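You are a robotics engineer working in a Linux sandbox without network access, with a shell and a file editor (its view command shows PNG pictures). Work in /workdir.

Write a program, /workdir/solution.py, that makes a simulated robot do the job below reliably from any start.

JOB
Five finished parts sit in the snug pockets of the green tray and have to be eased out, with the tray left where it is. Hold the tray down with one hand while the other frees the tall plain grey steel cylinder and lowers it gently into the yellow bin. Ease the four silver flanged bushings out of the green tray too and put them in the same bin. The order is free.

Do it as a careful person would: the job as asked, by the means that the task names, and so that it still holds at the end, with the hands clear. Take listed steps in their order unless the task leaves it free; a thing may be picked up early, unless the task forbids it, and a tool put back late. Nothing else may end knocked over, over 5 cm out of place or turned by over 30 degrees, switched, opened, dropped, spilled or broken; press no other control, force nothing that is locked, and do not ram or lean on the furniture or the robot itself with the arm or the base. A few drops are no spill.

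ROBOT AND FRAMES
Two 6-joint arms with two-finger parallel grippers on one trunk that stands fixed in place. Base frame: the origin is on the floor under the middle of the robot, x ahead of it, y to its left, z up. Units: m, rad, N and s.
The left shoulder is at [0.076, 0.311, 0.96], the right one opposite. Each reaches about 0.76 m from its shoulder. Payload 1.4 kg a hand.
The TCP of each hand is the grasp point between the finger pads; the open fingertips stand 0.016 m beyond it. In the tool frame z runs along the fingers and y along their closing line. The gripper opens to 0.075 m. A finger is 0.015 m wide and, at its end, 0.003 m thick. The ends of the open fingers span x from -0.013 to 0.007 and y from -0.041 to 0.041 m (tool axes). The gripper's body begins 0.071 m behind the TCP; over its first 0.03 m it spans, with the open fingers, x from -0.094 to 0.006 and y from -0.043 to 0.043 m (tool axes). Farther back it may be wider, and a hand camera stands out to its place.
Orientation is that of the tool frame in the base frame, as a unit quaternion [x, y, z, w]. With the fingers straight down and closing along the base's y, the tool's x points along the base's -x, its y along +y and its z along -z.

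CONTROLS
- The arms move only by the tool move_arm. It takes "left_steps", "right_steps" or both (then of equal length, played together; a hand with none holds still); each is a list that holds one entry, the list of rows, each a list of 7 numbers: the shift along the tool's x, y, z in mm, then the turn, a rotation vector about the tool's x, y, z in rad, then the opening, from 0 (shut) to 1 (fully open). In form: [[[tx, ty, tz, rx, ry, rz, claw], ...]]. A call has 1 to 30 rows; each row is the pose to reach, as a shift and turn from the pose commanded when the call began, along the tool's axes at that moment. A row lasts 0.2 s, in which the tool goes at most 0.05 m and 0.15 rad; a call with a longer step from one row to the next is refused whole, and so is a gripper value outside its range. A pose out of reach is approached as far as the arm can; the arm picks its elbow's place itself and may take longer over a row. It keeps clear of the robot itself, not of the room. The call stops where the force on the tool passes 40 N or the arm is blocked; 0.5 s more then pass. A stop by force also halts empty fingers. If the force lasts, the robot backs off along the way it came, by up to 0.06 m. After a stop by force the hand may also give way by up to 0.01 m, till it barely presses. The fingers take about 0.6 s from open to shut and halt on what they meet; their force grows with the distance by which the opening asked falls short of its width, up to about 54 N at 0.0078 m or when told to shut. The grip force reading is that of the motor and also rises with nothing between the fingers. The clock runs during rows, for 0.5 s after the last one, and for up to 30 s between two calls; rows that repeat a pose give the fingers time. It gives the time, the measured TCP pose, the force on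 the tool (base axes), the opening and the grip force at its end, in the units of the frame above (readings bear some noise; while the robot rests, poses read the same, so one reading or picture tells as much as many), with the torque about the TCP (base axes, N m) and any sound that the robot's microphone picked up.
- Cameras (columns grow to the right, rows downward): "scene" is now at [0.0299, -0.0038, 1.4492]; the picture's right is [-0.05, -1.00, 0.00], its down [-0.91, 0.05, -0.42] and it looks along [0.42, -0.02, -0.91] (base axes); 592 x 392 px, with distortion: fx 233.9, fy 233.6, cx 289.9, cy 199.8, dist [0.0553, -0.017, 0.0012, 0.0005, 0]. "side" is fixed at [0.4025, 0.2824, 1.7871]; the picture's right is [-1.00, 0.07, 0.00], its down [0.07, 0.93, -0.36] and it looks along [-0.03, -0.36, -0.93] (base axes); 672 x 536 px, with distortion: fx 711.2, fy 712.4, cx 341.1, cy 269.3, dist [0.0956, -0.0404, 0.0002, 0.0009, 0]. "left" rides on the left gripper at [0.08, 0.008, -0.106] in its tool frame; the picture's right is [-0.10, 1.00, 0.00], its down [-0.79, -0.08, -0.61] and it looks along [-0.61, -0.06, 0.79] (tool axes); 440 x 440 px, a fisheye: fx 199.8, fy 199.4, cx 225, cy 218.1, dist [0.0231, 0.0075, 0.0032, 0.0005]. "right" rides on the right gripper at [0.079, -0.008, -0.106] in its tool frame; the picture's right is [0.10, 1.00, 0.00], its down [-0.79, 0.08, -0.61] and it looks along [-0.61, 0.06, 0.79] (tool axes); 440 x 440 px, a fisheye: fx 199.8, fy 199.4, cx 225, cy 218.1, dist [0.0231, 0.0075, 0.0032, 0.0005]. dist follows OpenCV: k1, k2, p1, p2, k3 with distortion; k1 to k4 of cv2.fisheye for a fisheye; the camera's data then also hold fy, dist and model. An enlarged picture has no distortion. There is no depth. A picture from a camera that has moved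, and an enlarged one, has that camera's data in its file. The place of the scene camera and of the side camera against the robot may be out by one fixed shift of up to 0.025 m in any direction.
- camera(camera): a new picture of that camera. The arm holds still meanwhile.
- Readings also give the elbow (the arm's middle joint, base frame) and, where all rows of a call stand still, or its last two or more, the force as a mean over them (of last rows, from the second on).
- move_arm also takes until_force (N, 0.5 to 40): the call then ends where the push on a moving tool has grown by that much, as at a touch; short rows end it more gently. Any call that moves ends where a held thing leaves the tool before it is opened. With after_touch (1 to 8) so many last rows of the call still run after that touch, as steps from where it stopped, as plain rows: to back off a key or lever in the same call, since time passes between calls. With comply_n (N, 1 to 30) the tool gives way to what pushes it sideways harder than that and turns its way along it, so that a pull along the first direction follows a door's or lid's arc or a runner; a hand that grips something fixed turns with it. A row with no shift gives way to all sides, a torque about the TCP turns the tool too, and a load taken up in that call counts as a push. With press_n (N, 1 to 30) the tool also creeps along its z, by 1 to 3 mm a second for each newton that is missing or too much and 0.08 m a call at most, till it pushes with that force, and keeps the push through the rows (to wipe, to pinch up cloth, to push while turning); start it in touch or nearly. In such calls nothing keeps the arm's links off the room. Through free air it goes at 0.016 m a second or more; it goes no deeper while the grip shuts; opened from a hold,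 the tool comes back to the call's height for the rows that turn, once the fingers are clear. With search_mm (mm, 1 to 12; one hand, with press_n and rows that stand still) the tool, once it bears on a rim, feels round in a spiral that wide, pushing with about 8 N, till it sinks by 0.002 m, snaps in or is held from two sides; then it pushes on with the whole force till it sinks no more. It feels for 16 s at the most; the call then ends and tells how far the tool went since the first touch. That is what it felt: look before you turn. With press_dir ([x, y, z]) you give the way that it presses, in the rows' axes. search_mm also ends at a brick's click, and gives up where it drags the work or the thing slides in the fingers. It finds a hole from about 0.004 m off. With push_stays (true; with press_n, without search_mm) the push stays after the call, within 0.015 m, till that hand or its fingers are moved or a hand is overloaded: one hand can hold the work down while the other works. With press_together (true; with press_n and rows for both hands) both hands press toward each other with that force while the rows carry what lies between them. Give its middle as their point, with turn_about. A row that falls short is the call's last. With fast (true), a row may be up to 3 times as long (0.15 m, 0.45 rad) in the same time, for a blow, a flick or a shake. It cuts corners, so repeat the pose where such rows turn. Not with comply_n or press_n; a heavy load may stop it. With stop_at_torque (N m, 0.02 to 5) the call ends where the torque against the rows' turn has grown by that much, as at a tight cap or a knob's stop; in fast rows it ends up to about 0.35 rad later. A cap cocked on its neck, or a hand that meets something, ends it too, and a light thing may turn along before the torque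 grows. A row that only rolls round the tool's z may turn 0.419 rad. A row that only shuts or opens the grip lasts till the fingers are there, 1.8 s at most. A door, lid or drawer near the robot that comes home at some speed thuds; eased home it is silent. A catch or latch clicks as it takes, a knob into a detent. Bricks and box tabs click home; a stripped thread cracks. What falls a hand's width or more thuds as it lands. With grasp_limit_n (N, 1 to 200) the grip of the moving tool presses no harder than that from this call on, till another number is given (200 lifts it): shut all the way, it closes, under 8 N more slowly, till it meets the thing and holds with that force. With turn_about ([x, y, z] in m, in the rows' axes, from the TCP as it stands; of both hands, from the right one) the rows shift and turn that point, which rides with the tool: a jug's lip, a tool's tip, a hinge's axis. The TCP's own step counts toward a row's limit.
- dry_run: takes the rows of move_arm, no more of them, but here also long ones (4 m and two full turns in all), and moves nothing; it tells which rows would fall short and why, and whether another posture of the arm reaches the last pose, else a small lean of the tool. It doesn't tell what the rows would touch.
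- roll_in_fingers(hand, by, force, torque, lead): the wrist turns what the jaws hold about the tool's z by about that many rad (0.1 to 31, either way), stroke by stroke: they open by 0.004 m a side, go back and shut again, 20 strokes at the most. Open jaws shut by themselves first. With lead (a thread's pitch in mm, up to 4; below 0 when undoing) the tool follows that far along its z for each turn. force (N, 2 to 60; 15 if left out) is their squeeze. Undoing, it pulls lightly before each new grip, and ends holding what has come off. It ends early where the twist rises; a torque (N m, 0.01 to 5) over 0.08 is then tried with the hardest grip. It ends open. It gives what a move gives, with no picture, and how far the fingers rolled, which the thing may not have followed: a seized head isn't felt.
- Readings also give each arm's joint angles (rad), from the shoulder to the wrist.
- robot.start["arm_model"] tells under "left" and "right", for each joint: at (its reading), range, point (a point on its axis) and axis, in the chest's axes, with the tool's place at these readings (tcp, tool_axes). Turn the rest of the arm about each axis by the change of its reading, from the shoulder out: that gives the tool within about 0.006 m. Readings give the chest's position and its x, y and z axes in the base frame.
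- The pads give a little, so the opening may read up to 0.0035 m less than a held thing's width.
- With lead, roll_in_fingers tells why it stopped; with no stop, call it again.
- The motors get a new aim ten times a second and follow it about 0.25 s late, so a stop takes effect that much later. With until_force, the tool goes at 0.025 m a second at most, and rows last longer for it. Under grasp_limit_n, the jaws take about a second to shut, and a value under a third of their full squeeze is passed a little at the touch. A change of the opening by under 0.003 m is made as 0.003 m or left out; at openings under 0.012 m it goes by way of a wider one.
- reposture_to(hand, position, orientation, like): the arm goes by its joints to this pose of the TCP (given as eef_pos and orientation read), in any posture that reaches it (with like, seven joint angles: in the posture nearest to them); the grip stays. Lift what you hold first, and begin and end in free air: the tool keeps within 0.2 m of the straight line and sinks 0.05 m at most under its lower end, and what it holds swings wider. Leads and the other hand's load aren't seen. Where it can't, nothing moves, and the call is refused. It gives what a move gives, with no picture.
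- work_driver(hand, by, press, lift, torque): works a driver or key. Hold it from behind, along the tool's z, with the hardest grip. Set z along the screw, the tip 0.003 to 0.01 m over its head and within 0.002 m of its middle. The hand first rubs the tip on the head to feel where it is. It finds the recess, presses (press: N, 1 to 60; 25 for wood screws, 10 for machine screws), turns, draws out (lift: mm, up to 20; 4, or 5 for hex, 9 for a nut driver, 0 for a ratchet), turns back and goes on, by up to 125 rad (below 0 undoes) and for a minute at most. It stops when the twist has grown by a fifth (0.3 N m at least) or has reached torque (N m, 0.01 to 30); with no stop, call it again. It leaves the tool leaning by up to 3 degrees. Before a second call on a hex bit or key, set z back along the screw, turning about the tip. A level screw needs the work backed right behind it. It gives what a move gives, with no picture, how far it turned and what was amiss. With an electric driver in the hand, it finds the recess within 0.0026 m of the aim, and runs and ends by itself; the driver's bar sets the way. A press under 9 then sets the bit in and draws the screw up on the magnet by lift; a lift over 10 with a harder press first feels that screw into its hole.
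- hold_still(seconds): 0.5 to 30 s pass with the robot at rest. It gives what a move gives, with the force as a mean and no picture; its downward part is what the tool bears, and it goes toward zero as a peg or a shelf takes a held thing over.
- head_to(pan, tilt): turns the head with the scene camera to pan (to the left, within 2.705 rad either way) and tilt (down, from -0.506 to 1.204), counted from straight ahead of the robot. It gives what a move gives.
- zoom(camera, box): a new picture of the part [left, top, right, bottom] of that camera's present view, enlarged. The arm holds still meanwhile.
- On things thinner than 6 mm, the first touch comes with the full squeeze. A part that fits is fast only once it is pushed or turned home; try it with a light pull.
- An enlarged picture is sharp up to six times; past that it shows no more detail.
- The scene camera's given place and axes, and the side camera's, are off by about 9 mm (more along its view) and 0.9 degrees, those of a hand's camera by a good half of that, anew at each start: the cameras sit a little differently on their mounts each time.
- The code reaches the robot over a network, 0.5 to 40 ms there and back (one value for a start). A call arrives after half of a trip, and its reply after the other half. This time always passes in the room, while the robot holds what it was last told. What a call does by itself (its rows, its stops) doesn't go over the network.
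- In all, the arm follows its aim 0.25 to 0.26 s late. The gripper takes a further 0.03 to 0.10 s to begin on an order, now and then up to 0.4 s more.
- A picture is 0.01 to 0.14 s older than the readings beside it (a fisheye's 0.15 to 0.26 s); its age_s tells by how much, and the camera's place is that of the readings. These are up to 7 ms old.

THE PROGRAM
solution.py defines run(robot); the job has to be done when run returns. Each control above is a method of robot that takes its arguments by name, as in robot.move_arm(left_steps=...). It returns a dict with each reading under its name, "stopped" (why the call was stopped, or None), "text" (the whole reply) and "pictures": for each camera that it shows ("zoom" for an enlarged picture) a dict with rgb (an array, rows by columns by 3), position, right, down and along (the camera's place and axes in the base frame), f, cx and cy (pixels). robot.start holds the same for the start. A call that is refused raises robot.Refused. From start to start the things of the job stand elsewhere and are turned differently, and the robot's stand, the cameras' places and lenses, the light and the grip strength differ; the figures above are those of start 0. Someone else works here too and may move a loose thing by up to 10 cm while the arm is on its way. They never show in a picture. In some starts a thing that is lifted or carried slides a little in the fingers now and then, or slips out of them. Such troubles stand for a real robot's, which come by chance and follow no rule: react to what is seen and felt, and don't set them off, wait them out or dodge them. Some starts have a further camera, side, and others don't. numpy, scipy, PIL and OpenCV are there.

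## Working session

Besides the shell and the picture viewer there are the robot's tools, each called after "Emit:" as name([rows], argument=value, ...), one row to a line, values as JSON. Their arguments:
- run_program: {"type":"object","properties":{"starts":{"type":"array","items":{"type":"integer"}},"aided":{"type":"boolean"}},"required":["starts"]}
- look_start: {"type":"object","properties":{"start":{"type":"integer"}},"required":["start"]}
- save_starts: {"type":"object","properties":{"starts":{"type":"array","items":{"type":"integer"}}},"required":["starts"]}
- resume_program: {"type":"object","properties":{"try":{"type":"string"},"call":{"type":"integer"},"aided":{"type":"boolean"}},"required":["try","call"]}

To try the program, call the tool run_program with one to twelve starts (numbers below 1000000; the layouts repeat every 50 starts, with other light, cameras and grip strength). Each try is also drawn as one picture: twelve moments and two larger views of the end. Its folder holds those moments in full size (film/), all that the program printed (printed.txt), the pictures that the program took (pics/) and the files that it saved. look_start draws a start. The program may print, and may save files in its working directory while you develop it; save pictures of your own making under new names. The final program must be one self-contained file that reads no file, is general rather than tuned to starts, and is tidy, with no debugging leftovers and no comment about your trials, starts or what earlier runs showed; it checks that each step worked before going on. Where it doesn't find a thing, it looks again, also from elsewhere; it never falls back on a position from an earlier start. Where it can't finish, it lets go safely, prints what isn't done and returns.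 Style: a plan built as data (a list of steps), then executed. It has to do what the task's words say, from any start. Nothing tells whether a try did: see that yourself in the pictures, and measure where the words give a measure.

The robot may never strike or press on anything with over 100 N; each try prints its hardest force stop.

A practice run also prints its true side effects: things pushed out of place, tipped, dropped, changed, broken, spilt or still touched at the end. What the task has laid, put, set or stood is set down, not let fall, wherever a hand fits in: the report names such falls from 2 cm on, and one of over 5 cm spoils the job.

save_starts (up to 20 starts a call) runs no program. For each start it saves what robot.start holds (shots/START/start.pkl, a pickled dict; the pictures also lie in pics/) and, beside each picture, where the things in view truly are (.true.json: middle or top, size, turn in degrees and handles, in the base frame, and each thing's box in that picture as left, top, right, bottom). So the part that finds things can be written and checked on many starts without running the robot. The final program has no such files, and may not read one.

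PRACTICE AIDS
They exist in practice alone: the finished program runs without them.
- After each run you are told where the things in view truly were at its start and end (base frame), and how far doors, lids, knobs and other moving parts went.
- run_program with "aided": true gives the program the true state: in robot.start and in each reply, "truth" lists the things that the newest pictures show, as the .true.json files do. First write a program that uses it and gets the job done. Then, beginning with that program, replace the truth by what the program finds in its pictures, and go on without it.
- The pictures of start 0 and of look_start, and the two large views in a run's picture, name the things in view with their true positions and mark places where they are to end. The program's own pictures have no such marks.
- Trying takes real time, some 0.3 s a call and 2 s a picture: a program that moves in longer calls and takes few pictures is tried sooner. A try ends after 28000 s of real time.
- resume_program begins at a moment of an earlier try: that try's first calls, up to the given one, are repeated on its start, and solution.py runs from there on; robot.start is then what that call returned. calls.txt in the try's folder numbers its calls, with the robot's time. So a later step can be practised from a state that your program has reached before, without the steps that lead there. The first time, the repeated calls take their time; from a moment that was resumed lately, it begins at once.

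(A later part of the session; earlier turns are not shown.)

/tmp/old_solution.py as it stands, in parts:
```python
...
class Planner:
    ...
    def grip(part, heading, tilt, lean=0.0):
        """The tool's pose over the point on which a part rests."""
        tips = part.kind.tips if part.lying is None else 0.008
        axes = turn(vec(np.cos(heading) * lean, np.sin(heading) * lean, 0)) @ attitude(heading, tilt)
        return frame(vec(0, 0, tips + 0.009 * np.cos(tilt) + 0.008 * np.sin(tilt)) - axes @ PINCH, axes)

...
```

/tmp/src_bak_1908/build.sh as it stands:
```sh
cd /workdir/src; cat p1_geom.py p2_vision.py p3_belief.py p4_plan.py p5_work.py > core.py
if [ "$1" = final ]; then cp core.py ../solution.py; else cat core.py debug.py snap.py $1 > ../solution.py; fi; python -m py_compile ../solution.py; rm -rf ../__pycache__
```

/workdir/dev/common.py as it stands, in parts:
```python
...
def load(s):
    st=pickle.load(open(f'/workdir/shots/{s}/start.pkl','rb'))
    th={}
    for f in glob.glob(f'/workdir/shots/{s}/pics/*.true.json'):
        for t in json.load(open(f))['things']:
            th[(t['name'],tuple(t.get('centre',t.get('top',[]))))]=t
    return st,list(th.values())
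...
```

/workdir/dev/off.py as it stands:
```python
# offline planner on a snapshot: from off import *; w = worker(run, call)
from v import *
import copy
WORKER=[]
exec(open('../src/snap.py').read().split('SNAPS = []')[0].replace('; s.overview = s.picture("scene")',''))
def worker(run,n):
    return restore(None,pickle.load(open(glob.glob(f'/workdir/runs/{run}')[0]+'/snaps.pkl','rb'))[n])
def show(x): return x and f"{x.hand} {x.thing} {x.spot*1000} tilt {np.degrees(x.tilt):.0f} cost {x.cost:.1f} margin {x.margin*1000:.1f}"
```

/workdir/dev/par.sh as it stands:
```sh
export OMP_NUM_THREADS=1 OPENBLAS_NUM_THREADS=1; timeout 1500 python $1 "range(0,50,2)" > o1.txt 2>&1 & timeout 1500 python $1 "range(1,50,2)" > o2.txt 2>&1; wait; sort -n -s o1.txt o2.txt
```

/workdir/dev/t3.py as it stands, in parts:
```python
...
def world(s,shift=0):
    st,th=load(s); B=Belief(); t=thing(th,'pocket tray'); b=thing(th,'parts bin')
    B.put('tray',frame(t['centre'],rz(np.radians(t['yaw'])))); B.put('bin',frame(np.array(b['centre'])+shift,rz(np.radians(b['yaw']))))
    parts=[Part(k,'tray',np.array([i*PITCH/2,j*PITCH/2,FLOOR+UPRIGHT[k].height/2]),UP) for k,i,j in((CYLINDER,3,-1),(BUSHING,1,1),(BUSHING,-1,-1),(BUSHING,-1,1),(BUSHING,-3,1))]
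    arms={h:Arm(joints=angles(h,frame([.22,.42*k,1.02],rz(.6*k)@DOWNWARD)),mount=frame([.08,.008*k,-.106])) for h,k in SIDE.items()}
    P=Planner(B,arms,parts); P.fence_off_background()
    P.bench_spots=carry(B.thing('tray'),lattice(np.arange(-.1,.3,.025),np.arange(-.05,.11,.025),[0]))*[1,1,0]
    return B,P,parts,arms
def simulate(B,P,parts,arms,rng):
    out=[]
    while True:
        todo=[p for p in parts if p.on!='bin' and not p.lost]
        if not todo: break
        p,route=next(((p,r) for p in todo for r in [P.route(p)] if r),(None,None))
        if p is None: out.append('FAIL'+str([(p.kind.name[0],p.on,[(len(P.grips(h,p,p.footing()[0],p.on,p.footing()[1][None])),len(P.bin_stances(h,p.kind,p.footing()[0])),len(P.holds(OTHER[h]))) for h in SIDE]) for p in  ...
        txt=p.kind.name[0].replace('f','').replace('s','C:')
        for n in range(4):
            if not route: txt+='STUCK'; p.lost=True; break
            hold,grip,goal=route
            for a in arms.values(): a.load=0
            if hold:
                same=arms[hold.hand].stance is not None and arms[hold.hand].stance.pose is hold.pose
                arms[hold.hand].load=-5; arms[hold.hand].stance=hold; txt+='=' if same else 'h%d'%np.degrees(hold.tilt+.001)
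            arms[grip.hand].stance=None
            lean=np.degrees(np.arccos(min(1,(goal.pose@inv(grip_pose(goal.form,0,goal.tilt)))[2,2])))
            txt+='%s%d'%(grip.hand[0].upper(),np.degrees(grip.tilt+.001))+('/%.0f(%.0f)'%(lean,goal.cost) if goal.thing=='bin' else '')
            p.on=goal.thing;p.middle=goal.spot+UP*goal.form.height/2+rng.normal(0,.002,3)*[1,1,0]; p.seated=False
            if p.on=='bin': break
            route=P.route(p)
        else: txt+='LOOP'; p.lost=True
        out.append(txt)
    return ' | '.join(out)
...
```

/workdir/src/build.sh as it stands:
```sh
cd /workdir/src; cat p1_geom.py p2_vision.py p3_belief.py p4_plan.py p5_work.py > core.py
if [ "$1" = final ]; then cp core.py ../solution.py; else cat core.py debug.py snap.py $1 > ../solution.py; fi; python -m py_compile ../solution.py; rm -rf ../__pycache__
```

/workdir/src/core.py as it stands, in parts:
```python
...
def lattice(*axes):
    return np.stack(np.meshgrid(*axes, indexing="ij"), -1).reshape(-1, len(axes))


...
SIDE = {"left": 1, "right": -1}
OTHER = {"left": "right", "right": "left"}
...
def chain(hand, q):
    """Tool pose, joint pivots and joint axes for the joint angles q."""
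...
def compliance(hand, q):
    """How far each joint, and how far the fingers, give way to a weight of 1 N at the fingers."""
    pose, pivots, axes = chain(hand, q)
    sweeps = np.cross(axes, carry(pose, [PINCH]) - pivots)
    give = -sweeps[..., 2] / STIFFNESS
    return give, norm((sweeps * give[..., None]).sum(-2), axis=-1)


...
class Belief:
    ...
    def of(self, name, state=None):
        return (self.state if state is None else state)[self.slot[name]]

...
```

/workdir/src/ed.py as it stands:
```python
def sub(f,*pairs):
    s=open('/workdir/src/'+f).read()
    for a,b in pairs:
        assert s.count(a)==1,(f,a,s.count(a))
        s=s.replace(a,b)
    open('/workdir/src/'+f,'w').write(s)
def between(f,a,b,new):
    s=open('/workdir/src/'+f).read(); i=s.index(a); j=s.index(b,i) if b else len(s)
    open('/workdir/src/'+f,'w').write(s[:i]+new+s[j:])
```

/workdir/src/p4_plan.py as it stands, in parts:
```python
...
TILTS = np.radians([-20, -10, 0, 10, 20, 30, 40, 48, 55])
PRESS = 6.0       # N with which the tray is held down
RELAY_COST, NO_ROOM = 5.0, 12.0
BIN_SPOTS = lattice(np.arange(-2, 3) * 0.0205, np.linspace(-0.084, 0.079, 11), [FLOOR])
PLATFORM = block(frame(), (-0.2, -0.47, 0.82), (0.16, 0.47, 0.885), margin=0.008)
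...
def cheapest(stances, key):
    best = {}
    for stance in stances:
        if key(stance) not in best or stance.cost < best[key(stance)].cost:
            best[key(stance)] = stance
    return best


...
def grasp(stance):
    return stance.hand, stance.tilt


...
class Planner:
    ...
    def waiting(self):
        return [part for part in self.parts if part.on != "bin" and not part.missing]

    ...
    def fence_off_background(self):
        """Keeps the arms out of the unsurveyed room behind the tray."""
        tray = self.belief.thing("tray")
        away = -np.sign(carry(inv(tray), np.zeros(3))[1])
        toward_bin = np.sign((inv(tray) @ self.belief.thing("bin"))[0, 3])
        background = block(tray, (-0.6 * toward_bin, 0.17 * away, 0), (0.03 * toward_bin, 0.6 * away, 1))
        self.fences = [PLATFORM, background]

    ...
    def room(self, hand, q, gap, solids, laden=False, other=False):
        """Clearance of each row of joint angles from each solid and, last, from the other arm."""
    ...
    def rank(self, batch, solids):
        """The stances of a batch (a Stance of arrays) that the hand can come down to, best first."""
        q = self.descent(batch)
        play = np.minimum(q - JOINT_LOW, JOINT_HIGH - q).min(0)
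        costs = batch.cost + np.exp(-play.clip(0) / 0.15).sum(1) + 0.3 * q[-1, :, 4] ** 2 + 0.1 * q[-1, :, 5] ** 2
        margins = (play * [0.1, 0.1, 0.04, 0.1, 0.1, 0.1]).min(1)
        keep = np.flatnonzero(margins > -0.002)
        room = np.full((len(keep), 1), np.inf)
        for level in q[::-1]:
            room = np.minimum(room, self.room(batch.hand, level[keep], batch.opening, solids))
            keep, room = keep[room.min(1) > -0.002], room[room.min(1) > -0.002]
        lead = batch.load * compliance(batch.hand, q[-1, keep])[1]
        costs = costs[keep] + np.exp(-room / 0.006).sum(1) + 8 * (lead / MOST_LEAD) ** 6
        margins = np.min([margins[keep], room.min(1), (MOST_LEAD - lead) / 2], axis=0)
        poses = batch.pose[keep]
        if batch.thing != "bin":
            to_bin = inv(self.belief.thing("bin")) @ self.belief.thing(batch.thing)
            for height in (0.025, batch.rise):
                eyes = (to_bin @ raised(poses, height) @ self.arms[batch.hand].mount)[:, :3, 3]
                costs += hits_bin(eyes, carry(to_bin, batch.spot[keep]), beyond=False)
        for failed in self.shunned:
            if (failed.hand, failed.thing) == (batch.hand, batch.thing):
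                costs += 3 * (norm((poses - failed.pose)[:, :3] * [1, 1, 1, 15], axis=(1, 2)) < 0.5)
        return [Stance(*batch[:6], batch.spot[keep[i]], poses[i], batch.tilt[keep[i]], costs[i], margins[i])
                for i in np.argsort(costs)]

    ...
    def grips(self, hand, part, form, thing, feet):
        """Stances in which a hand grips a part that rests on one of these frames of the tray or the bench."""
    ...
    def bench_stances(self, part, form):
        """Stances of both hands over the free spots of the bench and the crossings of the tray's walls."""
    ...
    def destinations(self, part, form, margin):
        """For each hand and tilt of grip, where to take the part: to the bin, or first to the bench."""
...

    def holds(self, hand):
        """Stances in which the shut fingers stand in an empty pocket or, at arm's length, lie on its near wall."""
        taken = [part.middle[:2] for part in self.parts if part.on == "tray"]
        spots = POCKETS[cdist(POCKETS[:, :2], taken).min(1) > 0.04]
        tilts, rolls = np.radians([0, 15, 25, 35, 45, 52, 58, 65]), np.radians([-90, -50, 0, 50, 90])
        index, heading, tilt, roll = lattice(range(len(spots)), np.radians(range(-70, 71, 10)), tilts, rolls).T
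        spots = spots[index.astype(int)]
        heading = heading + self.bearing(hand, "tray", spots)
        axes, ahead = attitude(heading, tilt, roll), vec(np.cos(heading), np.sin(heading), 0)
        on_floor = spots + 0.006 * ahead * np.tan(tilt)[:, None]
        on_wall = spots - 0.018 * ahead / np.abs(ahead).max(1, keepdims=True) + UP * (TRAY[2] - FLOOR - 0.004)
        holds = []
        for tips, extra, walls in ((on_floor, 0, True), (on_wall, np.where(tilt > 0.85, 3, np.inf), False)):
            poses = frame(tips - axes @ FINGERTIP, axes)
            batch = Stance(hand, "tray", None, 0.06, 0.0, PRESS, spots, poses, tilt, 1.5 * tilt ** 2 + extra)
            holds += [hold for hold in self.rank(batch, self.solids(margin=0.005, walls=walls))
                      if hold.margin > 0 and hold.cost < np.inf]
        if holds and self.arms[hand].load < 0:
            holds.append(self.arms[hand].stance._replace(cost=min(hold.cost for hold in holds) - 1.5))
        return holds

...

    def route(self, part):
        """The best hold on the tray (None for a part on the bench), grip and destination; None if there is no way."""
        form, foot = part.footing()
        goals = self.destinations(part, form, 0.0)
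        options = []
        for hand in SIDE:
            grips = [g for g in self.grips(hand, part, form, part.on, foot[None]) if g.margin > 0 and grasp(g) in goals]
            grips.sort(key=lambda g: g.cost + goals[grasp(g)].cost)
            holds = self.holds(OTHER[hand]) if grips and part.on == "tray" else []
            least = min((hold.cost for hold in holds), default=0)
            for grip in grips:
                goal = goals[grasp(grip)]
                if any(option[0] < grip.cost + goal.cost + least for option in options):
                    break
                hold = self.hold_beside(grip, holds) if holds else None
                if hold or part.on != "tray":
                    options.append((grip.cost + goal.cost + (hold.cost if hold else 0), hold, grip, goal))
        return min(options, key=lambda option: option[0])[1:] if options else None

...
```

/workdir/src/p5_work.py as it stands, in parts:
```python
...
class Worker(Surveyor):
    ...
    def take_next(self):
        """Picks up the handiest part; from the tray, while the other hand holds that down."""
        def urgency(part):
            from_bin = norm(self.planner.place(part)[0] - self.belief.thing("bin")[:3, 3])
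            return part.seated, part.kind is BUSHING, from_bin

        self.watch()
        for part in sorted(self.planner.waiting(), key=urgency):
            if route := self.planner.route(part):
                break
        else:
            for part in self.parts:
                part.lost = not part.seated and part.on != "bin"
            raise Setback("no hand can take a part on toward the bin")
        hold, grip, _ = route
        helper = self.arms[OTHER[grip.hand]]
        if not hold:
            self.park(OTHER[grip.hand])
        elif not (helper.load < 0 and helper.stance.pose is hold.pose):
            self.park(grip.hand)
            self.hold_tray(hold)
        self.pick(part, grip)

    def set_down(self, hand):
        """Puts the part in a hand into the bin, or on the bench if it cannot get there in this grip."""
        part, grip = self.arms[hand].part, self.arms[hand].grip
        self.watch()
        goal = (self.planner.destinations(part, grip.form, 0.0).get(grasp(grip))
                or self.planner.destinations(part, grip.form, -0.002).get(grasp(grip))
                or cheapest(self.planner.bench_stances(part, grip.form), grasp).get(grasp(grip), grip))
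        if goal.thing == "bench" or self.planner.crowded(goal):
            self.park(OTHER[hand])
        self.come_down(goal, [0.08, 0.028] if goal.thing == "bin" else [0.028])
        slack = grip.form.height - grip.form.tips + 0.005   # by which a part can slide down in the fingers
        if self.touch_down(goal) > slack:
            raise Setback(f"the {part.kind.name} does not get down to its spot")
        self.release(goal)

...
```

```bash
cd /workdir/src; sed -n 126,140p p1_geom.py; sed -n '/^def compliance/,/^def arm_balls/p' p1_geom.py; cd ../dev; for r in 026 027 028; do grep -m1 ROUTE ../runs/${r}_start34/dbg.txt | cut -c1-200; grep -A28 -m1 ROUTE ../runs/${r}_start34/dbg.txt | grep "slide right\|SETB\|stopped" | cut -c1-170| tail -3; done; grep -h "^stopped" ../runs/0[23]*/dbg.txt | sed 's/row [0-9]*//' | cut -c1-150 | sort | uniq -c
```

```text
SIDE = {"left": 1, "right": -1}
OTHER = {"left": "right", "right": "left"}
UPPER_ARM, FOREARM, BEND, WRIST = 0.264, 0.2522, 0.2402, 0.074
WRIST_TO_TCP = np.array([0.044, 0.0, 0.1663])
JOINT_LOW = np.array([-1.7, -0.9, BEND + 0.33, -1.46, -1.3, -1.95])
JOINT_HIGH = np.array([1.7, 1.95, 2.9, 1.46, 1.3, 1.95])
STIFFNESS = np.array([80.0, 80, 80, 10, 10, 10])                   # N m / rad
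STICTION = np.array([0.004, 0.011, 0.007, 0.004, 0.004, 0.005])    # rad
LOAD_FRICTION = np.array([0.0, 0.12, 0.06, 0.0, 0.0, 0.0])         # as a share of the load
MOST_LEAD = 0.086                                                  # m by which a command may lead the tool
FULL_OPENING = 0.075
FINGERTIP = np.array([0.004, 0.0, 0.016])
PINCH = np.array([-0.001, 0.0, 0.007])

# Balls that cover a finger (y counted from its pad) and the rest of the hand: x, y, z, radius in mm.
def compliance(hand, q):
    """How far each joint, and how far the fingers, give way to a weight of 1 N at the fingers."""
    pose, pivots, axes = chain(hand, q)
    sweeps = np.cross(axes, carry(pose, [PINCH]) - pivots)
    give = -sweeps[..., 2] / STIFFNESS
    return give, norm((sweeps * give[..., None]).sum(-2), axis=-1)


def friction(sag):
    """How far the command must lead each joint, beyond its sag, before it moves."""
    return STICTION + LOAD_FRICTION * np.abs(sag)


def resting_aim(hand, q, load):
    """The command that keeps the joints at q under a load; at arm's length, their friction bears some of it."""
    give, lead = compliance(hand, q)
    sag = give * load
    borne = np.interp(abs(load) * lead, [0.05, 0.068, 0.076, 0.094], [0, 1, 1, 2])
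    return q - sag + borne * friction(sag) * np.clip(sag / 0.01, -1, 1)


def arm_balls(hand, q, gap):
 30 ROUTE steel cylinder tray | left tray [ 25.2 -25.2   4. ] tilt 15 side -15 cost 7.9 | right tray [ 75.8 -25.2   4. ] tilt 55 side 0 cost 8.4 | right bin [-20.5 -82.5   4. ] tilt 55 side 0 cost 5.2
 50   slide right z 86.9 err [ 0.1 -1.3  2.4] defl [  1.  16. -23.   7.   2.  -2.] F [-4.0, -9.5, 1.0] gap 0.06
 52   slide right z 48.9 err [-1.  -1.  -0.6] defl [ -1.  12. -27.  14.   3.  -1.] F [4.0, 8.9, -1.2] gap 0.06
 53   slide right z 48.9 err [-0.9 -1.1 -1.6] defl [ -1.   6. -18.   8.   0.   2.] F [-2.5, -5.3, 0.7] gap 0.06
     10 stopped in  (left hand): the held thing left the tool; the commanded pose is now the measured one
      7 stopped in  (right hand): the arm was blocked; the commanded pose is now the measured one
     46 stopped in  (right hand): the held thing left the tool; the commanded pose is now the measured onegrep: ../runs/027_start34/dbg.txt: No such file or directory
grep: ../runs/027_start34/dbg.txt: No such file or directory
```

```bash
cd /workdir/dev; grep -A36 -m1 ROUTE ../runs/028_start34/dbg.txt | grep -v "learn\|NOT SEEN" | cut -c1-170| tail -14; cat > g5.py <<'EOF'
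from v import *
rows=[]
for d in sorted(glob.glob('/workdir/runs/0[23]*')):
    try: calls=pickle.load(open(d+'/log.pkl','rb'))[1]; sn=pickle.load(open(d+'/snaps.pkl','rb'))
    except Exception as e: continue
    best=(0,)
    for i,c in enumerate(calls[:-1]):
        if c[0]!='move_arm': continue
        for h in SIDE:
            a=sn[i+1]['arms'][h]
            if h+'_steps' in c[2]:
                lead=norm(chain(h,a['joints'])[0][:3,3]-a['aim'][:3,3]); model=a['load']*compliance(h,a['joints'])[1]
                if 'blocked' in (c[3]['stopped'] or ''):
                    b=sn[i]['arms'][h]; print(d[14:],i+1,'BLOCKED',c[3]['stopped'][:30],len(c[2][h+'_steps'][0]),'lead %.0f model %.0f'%(lead*1000,model*1000))
                else: best=max(best,(round(model*1000),round(lead*1000),i+1))
    if best[0]>70: print(d[14:],best)
EOF
python g5.py
```

```text
029_start54 (72, 64, 55)
029_start60 (86, 1, 60)
032_start101 52 BLOCKED stopped in row 15 (right hand) 15 lead 113 model 58
032_start107 54 BLOCKED stopped in row 18 (right hand) 18 lead 148 model 80
032_start107 (72, 63, 61)
033_start227 (76, 68, 103)
035_start107 (79, 73, 52)
035_start239 52 BLOCKED stopped in row 17 (right hand) 17 lead 146 model 75
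036_start310 53 BLOCKED stopped in row 23 (right hand) 23 lead 121 model 74
036_start310 (84, 0, 52)
037_start313 (74, 8, 157)
037_start316 (79, 8, 184)
037_start360 (84, 1, 50)
038_start316 (71, 63, 107)
```

```bash
cd /workdir/src; cat > e.py <<'EOF'
from ed import *
sub('p4_plan.py',
('''        index, heading, tilt, roll = lattice(range(len(spots)), np.radians(range(-70, 71, 10)), tilts, rolls).T
        spots = spots[index.astype(int)]
''','''        index, heading, tilt, roll = lattice(range(len(spots)), np.radians(range(-180, 180, 10)), tilts, rolls).T
        spots, costs = spots[index.astype(int)], 1.5 * tilt ** 2 + 2 * (np.abs(heading) > 1.3)
'''),
("PRESS, spots, poses, tilt, 1.5 * tilt ** 2 + extra)","PRESS, spots, poses, tilt, costs + extra)"),
("    def route(self, part):","    def route(self, part, margin):"),
("goals = self.destinations(part, form, 0.0)","goals = self.destinations(part, form, margin)"),
('''            grips = [g for g in self.grips(hand, part, form, part.on, foot[None]) if g.margin > 0 and grasp(g) in goals]
            grips.sort(key=lambda g: g.cost + goals[grasp(g)].cost)
''','''            grips = [grip for grip in self.grips(hand, part, form, part.on, foot[None])
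                     if grip.margin > margin and grasp(grip) in goals]
            grips.sort(key=lambda grip: grip.cost + goals[grasp(grip)].cost)
'''),
("RELAY_COST, NO_ROOM = 5.0, 12.0\n","MARGINS = (0.0, -0.002)   # the margin that a stance should have, and the one that will do at a pinch\nRELAY_COST, NO_ROOM = 5.0, 12.0\n"),
("PRESS = 6.0       # N","PRESS = 6.0               # N"),
("keep = np.flatnonzero(margins > -0.002)","keep = np.flatnonzero(margins > MARGINS[-1])"),
("            keep, room = keep[room.min(1) > -0.002], room[room.min(1) > -0.002]\n","            clear = room.min(1) > MARGINS[-1]\n            keep, room = keep[clear], room[clear]\n"),
)
sub('p5_work.py',
('''        for part in sorted(self.planner.waiting(), key=urgency):
            if route := self.planner.route(part):
''','''        for margin, part in itertools.product(MARGINS, sorted(self.planner.waiting(), key=urgency)):
            if route := self.planner.route(part, margin):
'''),
('''        goal = (self.planner.destinations(part, grip.form, 0.0).get(grasp(grip))
                or self.planner.destinations(part, grip.form, -0.002).get(grasp(grip))
                or cheapest(self.planner.bench_stances(part, grip.form), grasp).get(grasp(grip), grip))
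''','''        for margin in MARGINS:
            if goal := self.planner.destinations(part, grip.form, margin).get(grasp(grip)):
                break
        else:
            goal = cheapest(self.planner.bench_stances(part, grip.form), grasp).get(grasp(grip), grip)
'''))
EOF
python e.py; rm e.py; bash build.sh; awk 'length>120' p?_*.py; cd ../dev
sed -i 's/for p in todo for r in \[P.route(p)\] if r/for m in MARGINS for p in todo for r in [P.route(p,m)] if r/; s/            route=P.route(p)$/            route=P.route(p,0) or P.route(p,-.002)/' t3.py
sed -i "s/txt+='%s%d'%(grip.hand\[0\].upper(),np.degrees(grip.tilt+.001))+/txt+='!'*int(min(grip.margin,goal.margin)<=0)+'%s%d'%(grip.hand[0].upper(),np.degrees(grip.tilt+.001))+/" t3.py
cat > t19.py <<'EOF'
from t3 import *
for s in eval(sys.argv[1]):
    rng=np.random.default_rng(s+2000)
    try: W=world(s%50)
    except IndexError: print(s,'no truth'); continue
    B=W[0]
    for h in SIDE: B.of(h)[:]=rng.normal(0,[.012]*3+[.025]*3+[.002]*3)
    d=rng.normal(0,.004,2); B.of('tray')[:2]+=d; B.of('bin')[:2]+=d; W[1].fence_off_background()
    t0=time.time(); print(s,simulate(*W,rng),'%.0fs'%(time.time()-t0),flush=True)
EOF
cat > g4.py <<'EOF'
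from off import *
w=worker('039_start334',32); P=w.planner
for m in MARGINS:
    t0=time.time(); r=P.route(w.parts[0],m); print([show(x) for x in r or []],time.time()-t0)
EOF
python g4.py; export OMP_NUM_THREADS=1 OPENBLAS_NUM_THREADS=1; timeout 520 python t19.py "range(34,1000,100)" > o1.txt 2>&1 & timeout 520 python t19.py "range(84,1000,100)" > o2.txt 2>&1; wait; cat o1.txt o2.txt | cut -c1-260
```

```text
['left tray [75.8 25.2  4. ] tilt 25 cost 6.7 margin 0.1', 'right tray [ 75.8 -25.2   4. ] tilt 55 cost 9.7 margin 0.2', 'right bin [-20.5 -84.    4. ] tilt 55 cost 5.9 margin 3.5'] 7.4331371784210205
['left tray [75.8 25.2  4. ] tilt 25 cost 5.7 margin 1.6', 'right tray [ 75.8 -25.2   4. ] tilt 48 cost 9.0 margin -1.5', 'right bin [  0. -84.   4.] tilt 48 cost 4.4 margin 0.7'] 7.364019393920898
34 C:h25R48/0(5) | h52L10/0(2) | =L0/10(2) | =L10/10(2) | =L10/14(2) 29s
134 C:h25R48/0(4) | h52L10/0(2) | =L0/10(2) | =L10/10(2) | =L10/10(2) 34s
234 C:h25R55/0(6) | h52L20/10(2) | h52L-19/10(3) | =L10/0(1) | =L10/0(1) 32s
334 C:h25R48/0(4) | h52L20/0(1) | h52L-19/22(3) | =L20/10(2) | =L0/10(2) 35s
434 C:h25R48/0(4) | h52L20/0(1) | =L-9/14(3) | =L10/0(2) | =L10/10(2) 32s
534 C:h25R48/0(5) | h52L20/0(2) | =L-9/10(3) | =L10/10(2) | =L10/10(2) 33s
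634 C:h25R48/0(4) | h52L20/0(1) | =L-9/10(3) | =L10/10(2) | =L10/10(2) 33s
734 C:h25R48/0(5) | h52L10/0(2) | =L0/10(2) | =L10/10(2) | =L10/14(2) 33s
834 C:h25R55/0(6) | h52L10/0(2) | =L10/10(2) | =L10/10(2) | =L10/14(2) 35s
934 C:h25!R48/0(5) | h52L20/10(2) | =L0/10(2) | =L10/10(2) | =L10/14(2) 79s
84 C:h25R48/0(5) | h52L20/10(2) | =L10/10(2) | =L10/10(2) | =L20/10(1) 29s
184 C:h25R48/0(4) | h52L20/0(2) | =L-9/10(3) | =L10/10(2) | =L0/10(2) 33s
284 C:h25R55/0(6) | h52L30/10(2) | =L0/10(2) | =L20/10(2) | =L10/10(1) 30s
384 C:h25R55/0(5) | h52L20/10(2) | =L10/10(2) | =L10/10(2) | =L20/14(2) 31s
484 C:h25R48/0(4) | h52L20/0(1) | =L-9/10(3) | =L10/10(2) | =L10/10(2) 31s
584 C:h25R48/0(5) | h52L10/0(2) | =L0/10(2) | =L10/10(2) | =L10/14(2) 32s
684 C:h25R48/0(4) | h52L20/10(2) | =L0/10(2) | =L10/10(2) | =L10/14(2) 36s
784 C:h15R55/0(6) | h52L20/0(2) | =L-9/14(2) | =L20/10(2) | =L10/10(2) 33s
884 C:h25!R55/0(5) | h52L10/0(2) | =L0/10(2) | =L10/10(2) | =L10/14(2) 83s
984 C:h15!R55/0(5) | h52L10/0(2) | =L0/10(2) | =L10/10(2) | =L10/14(2) 78s
```

```bash
cd /workdir/src; cat > e.py <<'EOF'
from ed import *
sub('p4_plan.py',
("    def holds(self, hand):","    def holds(self, hand, margin):"),
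("if hold.margin > 0 and hold.cost < np.inf]","if hold.margin > margin and hold.cost < np.inf]"),
("self.holds(OTHER[hand]) if","self.holds(OTHER[hand], margin) if"))
EOF
python e.py; rm e.py; bash build.sh; cd ../dev; sed -i 's/P.holds(OTHER\[h\])/P.holds(OTHER[h],0)/' t3.py; bash par.sh t19.py > t19.out; wc -l t19.out; grep -E '!|FAIL|STUCK|LOOP|Error' t19.out | cut -c1-260
```

```text
Still running in the background as job /tmp/bash_jobs.1000/d7505cd87645 (pid 11371).
```

```bash
cd /workdir/dev; for i in $(seq 50); do [ -f /tmp/bash_jobs.1000/d7505cd87645/rc ] && break; sleep 10; done; cat o1.txt o2.txt | wc -l; grep -hE '!|FAIL|STUCK|LOOP|Error' o1.txt o2.txt | cut -c1-260
```

```text
50
```

Emit:
run_program(starts=[334,384,342,343,344,345,346,347,348,349,350,351])

```text
start 334: the program ran to its end; ended at 463 s after 203 calls; force stops 0; side effects: none; picture: runs/040_start334/film.png
truly, at the start (base frame, m): pocket tray middle [0.252, 0.413, 0.723], turned -45.0 degrees; steel blank middle [0.287, 0.342, 0.749], turned -45.0 degrees; parts bin middle [0.487, 0.066, 0.777], turned -158.0 degrees; flanged bushing middle [0.216, 0.413, 0.732], turned -45.0 degrees; flanged bushing middle [0.252, 0.449, 0.732], turned -45.0 degrees; flanged bushing middle [0.287, 0.413, 0.732], turned -45.0 degrees; flanged bushing middle [0.216, 0.484, 0.732], turned -45.0 degrees
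truly, at the end (base frame, m): pocket tray middle [0.252, 0.413, 0.723], turned -45.0 degrees; steel blank middle [0.288, 0.342, 0.749], turned -45.0 degrees; parts bin middle [0.541, 0.062, 0.777], turned -159.0 degrees; flanged bushing middle [0.216, 0.413, 0.732], turned -45.0 degrees; flanged bushing middle [0.252, 0.449, 0.732], turned -45.0 degrees; flanged bushing middle [0.287, 0.413, 0.732], turned -45.0 degrees; flanged bushing middle [0.216, 0.484, 0.732], turned -45.0 degrees; reject tray middle [0.108, 0.75, 0.735], turned -45.0 degrees
truly, parts that move: bench scale tare button slides from 0 (shut) to 2 (open) mm: -0 at the start, -0 to -0 on the way, -0 at the end; gauge lifting lever turns from 0 (shut) to 60 (open) degrees: 0 at the start, 0 to 0 on the way, 0 at the end; gauge power button slides from 0 (shut) to 3 (open) mm: -0 at the start, -0 to -0 on the way, -0 at the end
put part 1 of 5 into the bin: the right hand does not see the tray or the bin
put part 1 of 5 into the bin: the right hand does not see the tray or the bin
put part 1 of 5 into the bin: the right hand does not see the tray or the bin
put part 1 of 5 into the bin: the right hand does not see the tray or the bin
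put part 1 of 5 into the bin: the bin has been moved
put part 1 of 5 into the bin: the right hand does not see the tray or the bin
put part 1 of 5 into the bin: the right hand does not see the tray or the bin
put part 1 of 5 into the bin: the right hand does not see the tray or the bin
Not done: put part 1 of 5 into the bin; put part 2 of 5 into the bin; put part 3 of 5 into the bin; put part 4 of 5 into the bin; put part 5 of 5 into the bin; take the hands clear
A steel cylinder is not in the bin.
A flanged bushing is not in the bin.
A flanged bushing is not in the bin.
A flanged bushing is not in the bin.
A flanged bushing is not in the bin.

start 384: the program ran to its end; ended at 650 s after 304 calls; force stops 0; side effects: none; picture: runs/040_start384/film.png
truly, at the start (base frame, m): pocket tray middle [0.252, 0.413, 0.723], turned -45.0 degrees; steel blank middle [0.287, 0.342, 0.749], turned -45.0 degrees; parts bin middle [0.487, 0.066, 0.777], turned -158.0 degrees; flanged bushing middle [0.216, 0.413, 0.732], turned -45.0 degrees; flanged bushing middle [0.252, 0.449, 0.732], turned -45.0 degrees; flanged bushing middle [0.287, 0.413, 0.732], turned -45.0 degrees; flanged bushing middle [0.216, 0.484, 0.732], turned -45.0 degrees; marker pen middle [0.549, 0.512, 0.724], turned -37.0 degrees; hex key middle [0.605, 0.54, 0.717], turned -57.0 degrees
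truly, at the end (base frame, m): pocket tray middle [0.252, 0.408, 0.723], turned -45.0 degrees; steel blank middle [0.478, 0.149, 0.749], turned -53.0 degrees; parts bin middle [0.487, 0.066, 0.777], turned -158.0 degrees; flanged bushing middle [0.468, 0.007, 0.732], turned 41.0 degrees; flanged bushing middle [0.437, 0.084, 0.732], turned 17.0 degrees; flanged bushing middle [0.494, 0.052, 0.732], turned -171.0 degrees; flanged bushing middle [0.494, 0.104, 0.732], turned -104.0 degrees; reject tray middle [0.108, 0.75, 0.735], turned -45.0 degrees
truly, parts that move: bench scale tare button slides from 0 (shut) to 2 (open) mm: -0 at the start, -0 to -0 on the way, -0 at the end; gauge lifting lever turns from 0 (shut) to 60 (open) degrees: 0 at the start, 0 to 0 on the way, 0 at the end; gauge power button slides from 0 (shut) to 3 (open) mm: -0 at the start, -0 to -0 on the way, -0 at the end; gauge plunger slides from 0 (shut) to 21 (open) mm: -0 at the start, -0 to -0 on the way, -0 at the end
put part 1 of 5 into the bin: the right hand does not see the tray or the bin
put part 1 of 5 into the bin: the right hand does not see the tray or the bin
All five parts are in the bin.

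start 342: the program ran to its end; ended at 458 s after 236 calls; force stops 0; side effects: none; picture: runs/040_start342/film.png
truly, at the start (base frame, m): pocket tray middle [0.57, -0.023, 0.723], turned -90.0 degrees; steel blank middle [0.545, -0.099, 0.749], turned -90.0 degrees; parts bin middle [0.482, -0.378, 0.777], turned 167.0 degrees; flanged bushing middle [0.545, 0.002, 0.732], turned -90.0 degrees; flanged bushing middle [0.595, 0.002, 0.732], turned -90.0 degrees; flanged bushing middle [0.595, -0.048, 0.732], turned -90.0 degrees; flanged bushing middle [0.595, 0.053, 0.732], turned -90.0 degrees
truly, at the end (base frame, m): pocket tray middle [0.571, -0.024, 0.723], turned -90.0 degrees; steel blank middle [0.463, -0.456, 0.749], turned 75.0 degrees; parts bin middle [0.482, -0.378, 0.777], turned 167.0 degrees; flanged bushing middle [0.526, -0.302, 0.732], turned -134.0 degrees; flanged bushing middle [0.516, -0.422, 0.732], turned 119.0 degrees; flanged bushing middle [0.467, -0.373, 0.732], turned -138.0 degrees; flanged bushing middle [0.511, -0.352, 0.732], turned 140.0 degrees
truly, parts that move: bench scale tare button slides from 0 (shut) to 2 (open) mm: -0 at the start, -0 to -0 on the way, -0 at the end; gauge lifting lever turns from 0 (shut) to 60 (open) degrees: 0 at the start, 0 to 0 on the way, 0 at the end; gauge power button slides from 0 (shut) to 3 (open) mm: -0 at the start, -0 to -0 on the way, -0 at the end; gauge plunger slides from 0 (shut) to 21 (open) mm: -0 at the start, -0 to -0 on the way, -0 at the end
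All five parts are in the bin.

start 343: the program ran to its end; ended at 549 s after 282 calls; force stops 0; side effects: none; picture: runs/040_start343/film.png
truly, at the start (base frame, m): pocket tray middle [0.57, 0.076, 0.723], turned -90.0 degrees; steel blank middle [0.545, 0.0, 0.749], turned -90.0 degrees; parts bin middle [0.501, -0.289, 0.777], turned -179.0 degrees; flanged bushing middle [0.545, 0.101, 0.732], turned -90.0 degrees; flanged bushing middle [0.595, 0.101, 0.732], turned -90.0 degrees; flanged bushing middle [0.595, 0.051, 0.732], turned -90.0 degrees; flanged bushing middle [0.595, 0.152, 0.732], turned -90.0 degrees
truly, at the end (base frame, m): pocket tray middle [0.569, 0.075, 0.723], turned -90.0 degrees; steel blank middle [0.504, -0.37, 0.749], turned 99.0 degrees; parts bin middle [0.501, -0.289, 0.777], turned -179.0 degrees; flanged bushing middle [0.546, -0.32, 0.732], turned 122.0 degrees; flanged bushing middle [0.521, -0.275, 0.732], turned 149.0 degrees; flanged bushing middle [0.485, -0.236, 0.732], turned -57.0 degrees; flanged bushing middle [0.459, -0.304, 0.732], turned -159.0 degrees
truly, parts that move: bench scale tare button slides from 0 (shut) to 2 (open) mm: -0 at the start, -0 to -0 on the way, -0 at the end; gauge lifting lever turns from 0 (shut) to 60 (open) degrees: 0 at the start, 0 to 0 on the way, 0 at the end; gauge power button slides from 0 (shut) to 3 (open) mm: -0 at the start, -0 to -0 on the way, -0 at the end; gauge plunger slides from 0 (shut) to 21 (open) mm: -0 at the start, -0 to -0 on the way, -0 at the end
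All five parts are in the bin.

start 344: the program ran to its end; ended at 611 s after 287 calls; force stops 0; side effects: none; picture: runs/040_start344/film.png
truly, at the start (base frame, m): pocket tray middle [0.293, 0.372, 0.723], turned -45.0 degrees; steel blank middle [0.328, 0.301, 0.749], turned -45.0 degrees; parts bin middle [0.528, 0.049, 0.777], turned 17.0 degrees; flanged bushing middle [0.257, 0.372, 0.732], turned -45.0 degrees; flanged bushing middle [0.293, 0.408, 0.732], turned -45.0 degrees; flanged bushing middle [0.328, 0.372, 0.732], turned -45.0 degrees; flanged bushing middle [0.257, 0.443, 0.732], turned -45.0 degrees
truly, at the end (base frame, m): pocket tray middle [0.291, 0.371, 0.723], turned -45.0 degrees; steel blank middle [0.558, 0.042, 0.749], turned -75.0 degrees; parts bin middle [0.528, 0.049, 0.777], turned 17.0 degrees; flanged bushing middle [0.477, 0.08, 0.732], turned -98.0 degrees; flanged bushing middle [0.568, -0.012, 0.732], turned -75.0 degrees; flanged bushing middle [0.498, 0.022, 0.732], turned -34.0 degrees; flanged bushing middle [0.527, 0.113, 0.732], turned 174.0 degrees; reject tray middle [0.149, 0.709, 0.735], turned -45.0 degrees
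truly, parts that move: bench scale tare button slides from 0 (shut) to 2 (open) mm: -0 at the start, -0 to -0 on the way, -0 at the end; gauge lifting lever turns from 0 (shut) to 60 (open) degrees: 0 at the start, 0 to 0 on the way, 0 at the end; gauge power button slides from 0 (shut) to 3 (open) mm: -0 at the start, -0 to -0 on the way, -0 at the end; gauge plunger slides from 0 (shut) to 21 (open) mm: -0 at the start, -0 to -0 on the way, -0 at the end
All five parts are in the bin.

start 345: the program ran to its end; ended at 540 s after 244 calls; force stops 0; side effects: none; picture: runs/040_start345/film.png
truly, at the start (base frame, m): pocket tray middle [0.47, 0.169, 0.723], turned -90.0 degrees; steel blank middle [0.445, 0.093, 0.749], turned -90.0 degrees; parts bin middle [0.386, -0.245, 0.777], turned -168.0 degrees; flanged bushing middle [0.445, 0.194, 0.732], turned -90.0 degrees; flanged bushing middle [0.495, 0.194, 0.732], turned -90.0 degrees; flanged bushing middle [0.495, 0.144, 0.732], turned -90.0 degrees; flanged bushing middle [0.495, 0.245, 0.732], turned -90.0 degrees; bench scale tare button middle [0.589, -0.315, 0.734], slid to -0.0 (shut 0.0, open 0.002); bench scale middle [0.675, -0.26, 0.724], turned -90.0 degrees; gauge lifting lever middle [0.835, -0.293, 0.9], turned to 0.0 degrees (shut 0.0, open 60.0)
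truly, at the end (base frame, m): pocket tray middle [0.468, 0.168, 0.723], turned -90.0 degrees; steel blank middle [0.377, -0.277, 0.749], turned -105.0 degrees; parts bin middle [0.386, -0.245, 0.777], turned -168.0 degrees; flanged bushing middle [0.404, -0.24, 0.732], turned -122.0 degrees; flanged bushing middle [0.414, -0.192, 0.732], turned -68.0 degrees; flanged bushing middle [0.37, -0.162, 0.732], turned -35.0 degrees; flanged bushing middle [0.364, -0.22, 0.732], turned -131.0 degrees
truly, parts that move: bench scale tare button slides from 0 (shut) to 2 (open) mm: -0 at the start, -0 to -0 on the way, -0 at the end; gauge lifting lever turns from 0 (shut) to 60 (open) degrees: 0 at the start, 0 to 0 on the way, 0 at the end; gauge power button slides from 0 (shut) to 3 (open) mm: -0 at the start, -0 to -0 on the way, -0 at the end; gauge plunger slides from 0 (shut) to 21 (open) mm: -0 at the start, -0 to -0 on the way, -0 at the end
All five parts are in the bin.

start 346: the program ran to its end; ended at 503 s after 253 calls; force stops 0; side effects: none; picture: runs/040_start346/film.png
truly, at the start (base frame, m): pocket tray middle [0.57, 0.053, 0.723], turned -90.0 degrees; steel blank middle [0.545, -0.023, 0.749], turned -90.0 degrees; parts bin middle [0.482, -0.289, 0.777], turned -158.0 degrees; flanged bushing middle [0.545, 0.078, 0.732], turned -90.0 degrees; flanged bushing middle [0.595, 0.078, 0.732], turned -90.0 degrees; flanged bushing middle [0.595, 0.028, 0.732], turned -90.0 degrees; flanged bushing middle [0.595, 0.129, 0.732], turned -90.0 degrees
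truly, at the end (base frame, m): pocket tray middle [0.567, 0.054, 0.723], turned -90.0 degrees; steel blank middle [0.516, -0.364, 0.749], turned 112.0 degrees; parts bin middle [0.482, -0.289, 0.777], turned -158.0 degrees; flanged bushing middle [0.475, -0.313, 0.732], turned 113.0 degrees; flanged bushing middle [0.52, -0.257, 0.732], turned 169.0 degrees; flanged bushing middle [0.447, -0.251, 0.732], turned 150.0 degrees; flanged bushing middle [0.477, -0.204, 0.732], turned -47.0 degrees
truly, parts that move: bench scale tare button slides from 0 (shut) to 2 (open) mm: -0 at the start, -0 to -0 on the way, -0 at the end; gauge lifting lever turns from 0 (shut) to 60 (open) degrees: 0 at the start, 0 to 0 on the way, 0 at the end; gauge power button slides from 0 (shut) to 3 (open) mm: -0 at the start, -0 to -0 on the way, -0 at the end; gauge plunger slides from 0 (shut) to 21 (open) mm: -0 at the start, -0 to -0 on the way, -0 at the end
All five parts are in the bin.

start 347: the program ran to its end; ended at 536 s after 255 calls; force stops 0; side effects: none; picture: runs/040_start347/film.png
truly, at the start (base frame, m): pocket tray middle [0.52, -0.01, 0.723], turned -90.0 degrees; steel blank middle [0.495, -0.086, 0.749], turned -90.0 degrees; parts bin middle [0.472, -0.324, 0.777], turned -16.0 degrees; flanged bushing middle [0.495, 0.015, 0.732], turned -90.0 degrees; flanged bushing middle [0.545, 0.015, 0.732], turned -90.0 degrees; flanged bushing middle [0.545, -0.035, 0.732], turned -90.0 degrees; flanged bushing middle [0.545, 0.066, 0.732], turned -90.0 degrees
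truly, at the end (base frame, m): pocket tray middle [0.519, -0.008, 0.723], turned -90.0 degrees; steel blank middle [0.425, -0.346, 0.749], turned -65.0 degrees; parts bin middle [0.472, -0.324, 0.777], turned -16.0 degrees; flanged bushing middle [0.497, -0.317, 0.732], turned -65.0 degrees; flanged bushing middle [0.516, -0.252, 0.732], turned -62.0 degrees; flanged bushing middle [0.446, -0.269, 0.732], turned -143.0 degrees; flanged bushing middle [0.451, -0.401, 0.732], turned -54.0 degrees
truly, parts that move: bench scale tare button slides from 0 (shut) to 2 (open) mm: -0 at the start, -0 to -0 on the way, -0 at the end; gauge lifting lever turns from 0 (shut) to 60 (open) degrees: 0 at the start, 0 to 0 on the way, 0 at the end; gauge power button slides from 0 (shut) to 3 (open) mm: -0 at the start, -0 to -0 on the way, -0 at the end; gauge plunger slides from 0 (shut) to 21 (open) mm: -0 at the start, -0 to -0 on the way, -0 at the end
put part 2 of 5 into the bin: the flanged bushing slipped out of the right hand
All five parts are in the bin.

start 348: the program ran to its end; ended at 880 s after 407 calls; force stops 0; side effects: none; picture: runs/040_start348/film.png
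truly, at the start (base frame, m): pocket tray middle [0.52, 0.123, 0.723], turned -90.0 degrees; steel blank middle [0.495, 0.047, 0.749], turned -90.0 degrees; parts bin middle [0.492, -0.312, 0.777], turned -12.0 degrees; flanged bushing middle [0.495, 0.148, 0.732], turned -90.0 degrees; flanged bushing middle [0.545, 0.148, 0.732], turned -90.0 degrees; flanged bushing middle [0.545, 0.098, 0.732], turned -90.0 degrees; flanged bushing middle [0.545, 0.199, 0.732], turned -90.0 degrees; bench scale tare button middle [0.639, -0.365, 0.734], slid to -0.0 (shut 0.0, open 0.002); bench scale middle [0.725, -0.31, 0.724], turned -90.0 degrees
truly, at the end (base frame, m): pocket tray middle [0.52, 0.123, 0.723], turned -90.0 degrees; steel blank middle [0.508, -0.233, 0.749], turned -100.0 degrees; parts bin middle [0.492, -0.312, 0.777], turned -12.0 degrees; flanged bushing middle [0.445, -0.338, 0.732], turned -178.0 degrees; flanged bushing middle [0.497, -0.295, 0.732], turned -55.0 degrees; flanged bushing middle [0.475, -0.395, 0.732], turned 102.0 degrees; flanged bushing middle [0.505, -0.352, 0.732], turned -49.0 degrees
truly, parts that move: bench scale tare button slides from 0 (shut) to 2 (open) mm: -0 at the start, -0 to -0 on the way, -0 at the end; gauge lifting lever turns from 0 (shut) to 60 (open) degrees: 0 at the start, 0 to 0 on the way, 0 at the end; gauge plunger slides from 0 (shut) to 21 (open) mm: -0 at the start, -0 to -0 on the way, -0 at the end; gauge power button slides from 0 (shut) to 3 (open) mm: -0 at the start, -0 to -0 on the way, -0 at the end
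put part 3 of 5 into the bin: the flanged bushing slipped out of the right hand
put part 3 of 5 into the bin: the flanged bushing slipped out of the right hand
All five parts are in the bin.

start 349: the program ran to its end; ended at 557 s after 270 calls; force stops 0; side effects: none; picture: runs/040_start349/film.png
truly, at the start (base frame, m): pocket tray middle [0.57, 0.13, 0.723], turned -90.0 degrees; steel blank middle [0.545, 0.054, 0.749], turned -90.0 degrees; parts bin middle [0.508, -0.296, 0.777], turned -91.0 degrees; flanged bushing middle [0.545, 0.155, 0.732], turned -90.0 degrees; flanged bushing middle [0.595, 0.155, 0.732], turned -90.0 degrees; flanged bushing middle [0.595, 0.105, 0.732], turned -90.0 degrees; flanged bushing middle [0.595, 0.206, 0.732], turned -90.0 degrees; bench scale tare button middle [0.689, -0.415, 0.734], slid to -0.0 (shut 0.0, open 0.002); bench scale middle [0.775, -0.36, 0.724], turned -90.0 degrees
truly, at the end (base frame, m): pocket tray middle [0.566, 0.13, 0.723], turned -90.0 degrees; steel blank middle [0.573, -0.298, 0.749], turned -168.0 degrees; parts bin middle [0.508, -0.296, 0.777], turned -91.0 degrees; flanged bushing middle [0.449, -0.294, 0.732], turned -137.0 degrees; flanged bushing middle [0.48, -0.256, 0.732], turned -113.0 degrees; flanged bushing middle [0.486, -0.342, 0.732], turned 180.0 degrees; flanged bushing middle [0.523, -0.277, 0.732], turned -132.0 degrees
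truly, parts that move: bench scale tare button slides from 0 (shut) to 2 (open) mm: -0 at the start, -0 to -0 on the way, -0 at the end; gauge lifting lever turns from 0 (shut) to 60 (open) degrees: 0 at the start, 0 to 0 on the way, 0 at the end; gauge plunger slides from 0 (shut) to 21 (open) mm: -0 at the start, -0 to -0 on the way, -0 at the end; gauge power button slides from 0 (shut) to 3 (open) mm: -0 at the start, -0 to -0 on the way, -0 at the end
put part 2 of 5 into the bin: the flanged bushing slipped out of the right hand
All five parts are in the bin.

start 350: the program ran to its end; ended at 453 s after 224 calls; force stops 0; side effects: none; picture: runs/040_start350/film.png
truly, at the start (base frame, m): pocket tray middle [0.485, 0.08, 0.723], turned -90.0 degrees; steel blank middle [0.46, 0.004, 0.749], turned -90.0 degrees; parts bin middle [0.461, -0.185, 0.777], turned -27.0 degrees; flanged bushing middle [0.46, 0.105, 0.732], turned -90.0 degrees; flanged bushing middle [0.51, 0.105, 0.732], turned -90.0 degrees; flanged bushing middle [0.51, 0.055, 0.732], turned -90.0 degrees; flanged bushing middle [0.51, 0.156, 0.732], turned -90.0 degrees
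truly, at the end (base frame, m): pocket tray middle [0.486, 0.079, 0.723], turned -90.0 degrees; steel blank middle [0.413, -0.197, 0.749], turned -166.0 degrees; parts bin middle [0.461, -0.185, 0.777], turned -27.0 degrees; flanged bushing middle [0.501, -0.115, 0.732], turned -123.0 degrees; flanged bushing middle [0.498, -0.163, 0.732], turned -122.0 degrees; flanged bushing middle [0.442, -0.141, 0.732], turned -146.0 degrees; flanged bushing middle [0.45, -0.253, 0.732], turned -74.0 degrees
truly, parts that move: bench scale tare button slides from 0 (shut) to 2 (open) mm: -0 at the start, -0 to -0 on the way, -0 at the end; gauge lifting lever turns from 0 (shut) to 60 (open) degrees: 0 at the start, 0 to 0 on the way, 0 at the end; gauge power button slides from 0 (shut) to 3 (open) mm: -0 at the start, -0 to -0 on the way, -0 at the end
All five parts are in the bin.

start 351: the program ran to its end; ended at 1034 s after 388 calls; force stops 0; side effects: none; picture: runs/040_start351/film.png
truly, at the start (base frame, m): pocket tray middle [0.427, 0.08, 0.723], turned -90.0 degrees; steel blank middle [0.402, 0.004, 0.749], turned -90.0 degrees; parts bin middle [0.396, -0.267, 0.777], turned 73.0 degrees; flanged bushing middle [0.402, 0.105, 0.732], turned -90.0 degrees; flanged bushing middle [0.452, 0.105, 0.732], turned -90.0 degrees; flanged bushing middle [0.452, 0.055, 0.732], turned -90.0 degrees; flanged bushing middle [0.452, 0.156, 0.732], turned -90.0 degrees; bench scale tare button middle [0.589, -0.365, 0.734], slid to -0.0 (shut 0.0, open 0.002); bench scale middle [0.675, -0.31, 0.724], turned -90.0 degrees; marker pen middle [0.707, -0.06, 0.724], turned -82.0 degrees; gauge lifting lever middle [0.835, -0.343, 0.9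], turned to 0.0 degrees (shut 0.0, open 60.0); hex key middle [0.767, -0.08, 0.717], turned -102.0 degrees
truly, at the end (base frame, m): pocket tray middle [0.431, 0.08, 0.723], turned -96.0 degrees; steel blank middle [0.174, -0.021, 0.068], turned -175.0 degrees; parts bin middle [0.396, -0.267, 0.777], turned 73.0 degrees; flanged bushing middle [0.324, -0.244, 0.732], turned 97.0 degrees; flanged bushing middle [0.458, 0.103, 0.732], turned -95.0 degrees; flanged bushing middle [0.452, 0.053, 0.732], turned -95.0 degrees; flanged bushing middle [0.48, -0.292, 0.732], turned 163.0 degrees
truly, parts that move: bench scale tare button slides from 0 (shut) to 2 (open) mm: -0 at the start, -0 to -0 on the way, -0 at the end; gauge lifting lever turns from 0 (shut) to 60 (open) degrees: 0 at the start, 0 to 0 on the way, 0 at the end; gauge plunger slides from 0 (shut) to 21 (open) mm: -0 at the start, -0 to -0 on the way, -0 at the end; gauge power button slides from 0 (shut) to 3 (open) mm: -0 at the start, -0 to -0 on the way, -0 at the end
put part 1 of 5 into the bin: the steel cylinder slipped out of the right hand
put part 3 of 5 into the bin: the right hand missed the steel cylinder
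put part 3 of 5 into the bin: the left hand missed the steel cylinder
put part 3 of 5 into the bin: the tray has been moved
put part 3 of 5 into the bin: the left hand does not see the tray or the bin
put part 3 of 5 into the bin: the left hand does not see the tray or the bin
put part 3 of 5 into the bin: the left hand does not see the tray or the bin
put part 3 of 5 into the bin: the left hand does not see the tray or the bin
put part 3 of 5 into the bin: the left hand missed the steel cylinder
Not done: put part 3 of 5 into the bin; put part 4 of 5 into the bin; put part 5 of 5 into the bin; take the hands clear
A steel cylinder is not in the bin.
A flanged bushing is not in the bin.
A flanged bushing is not in the bin.
```

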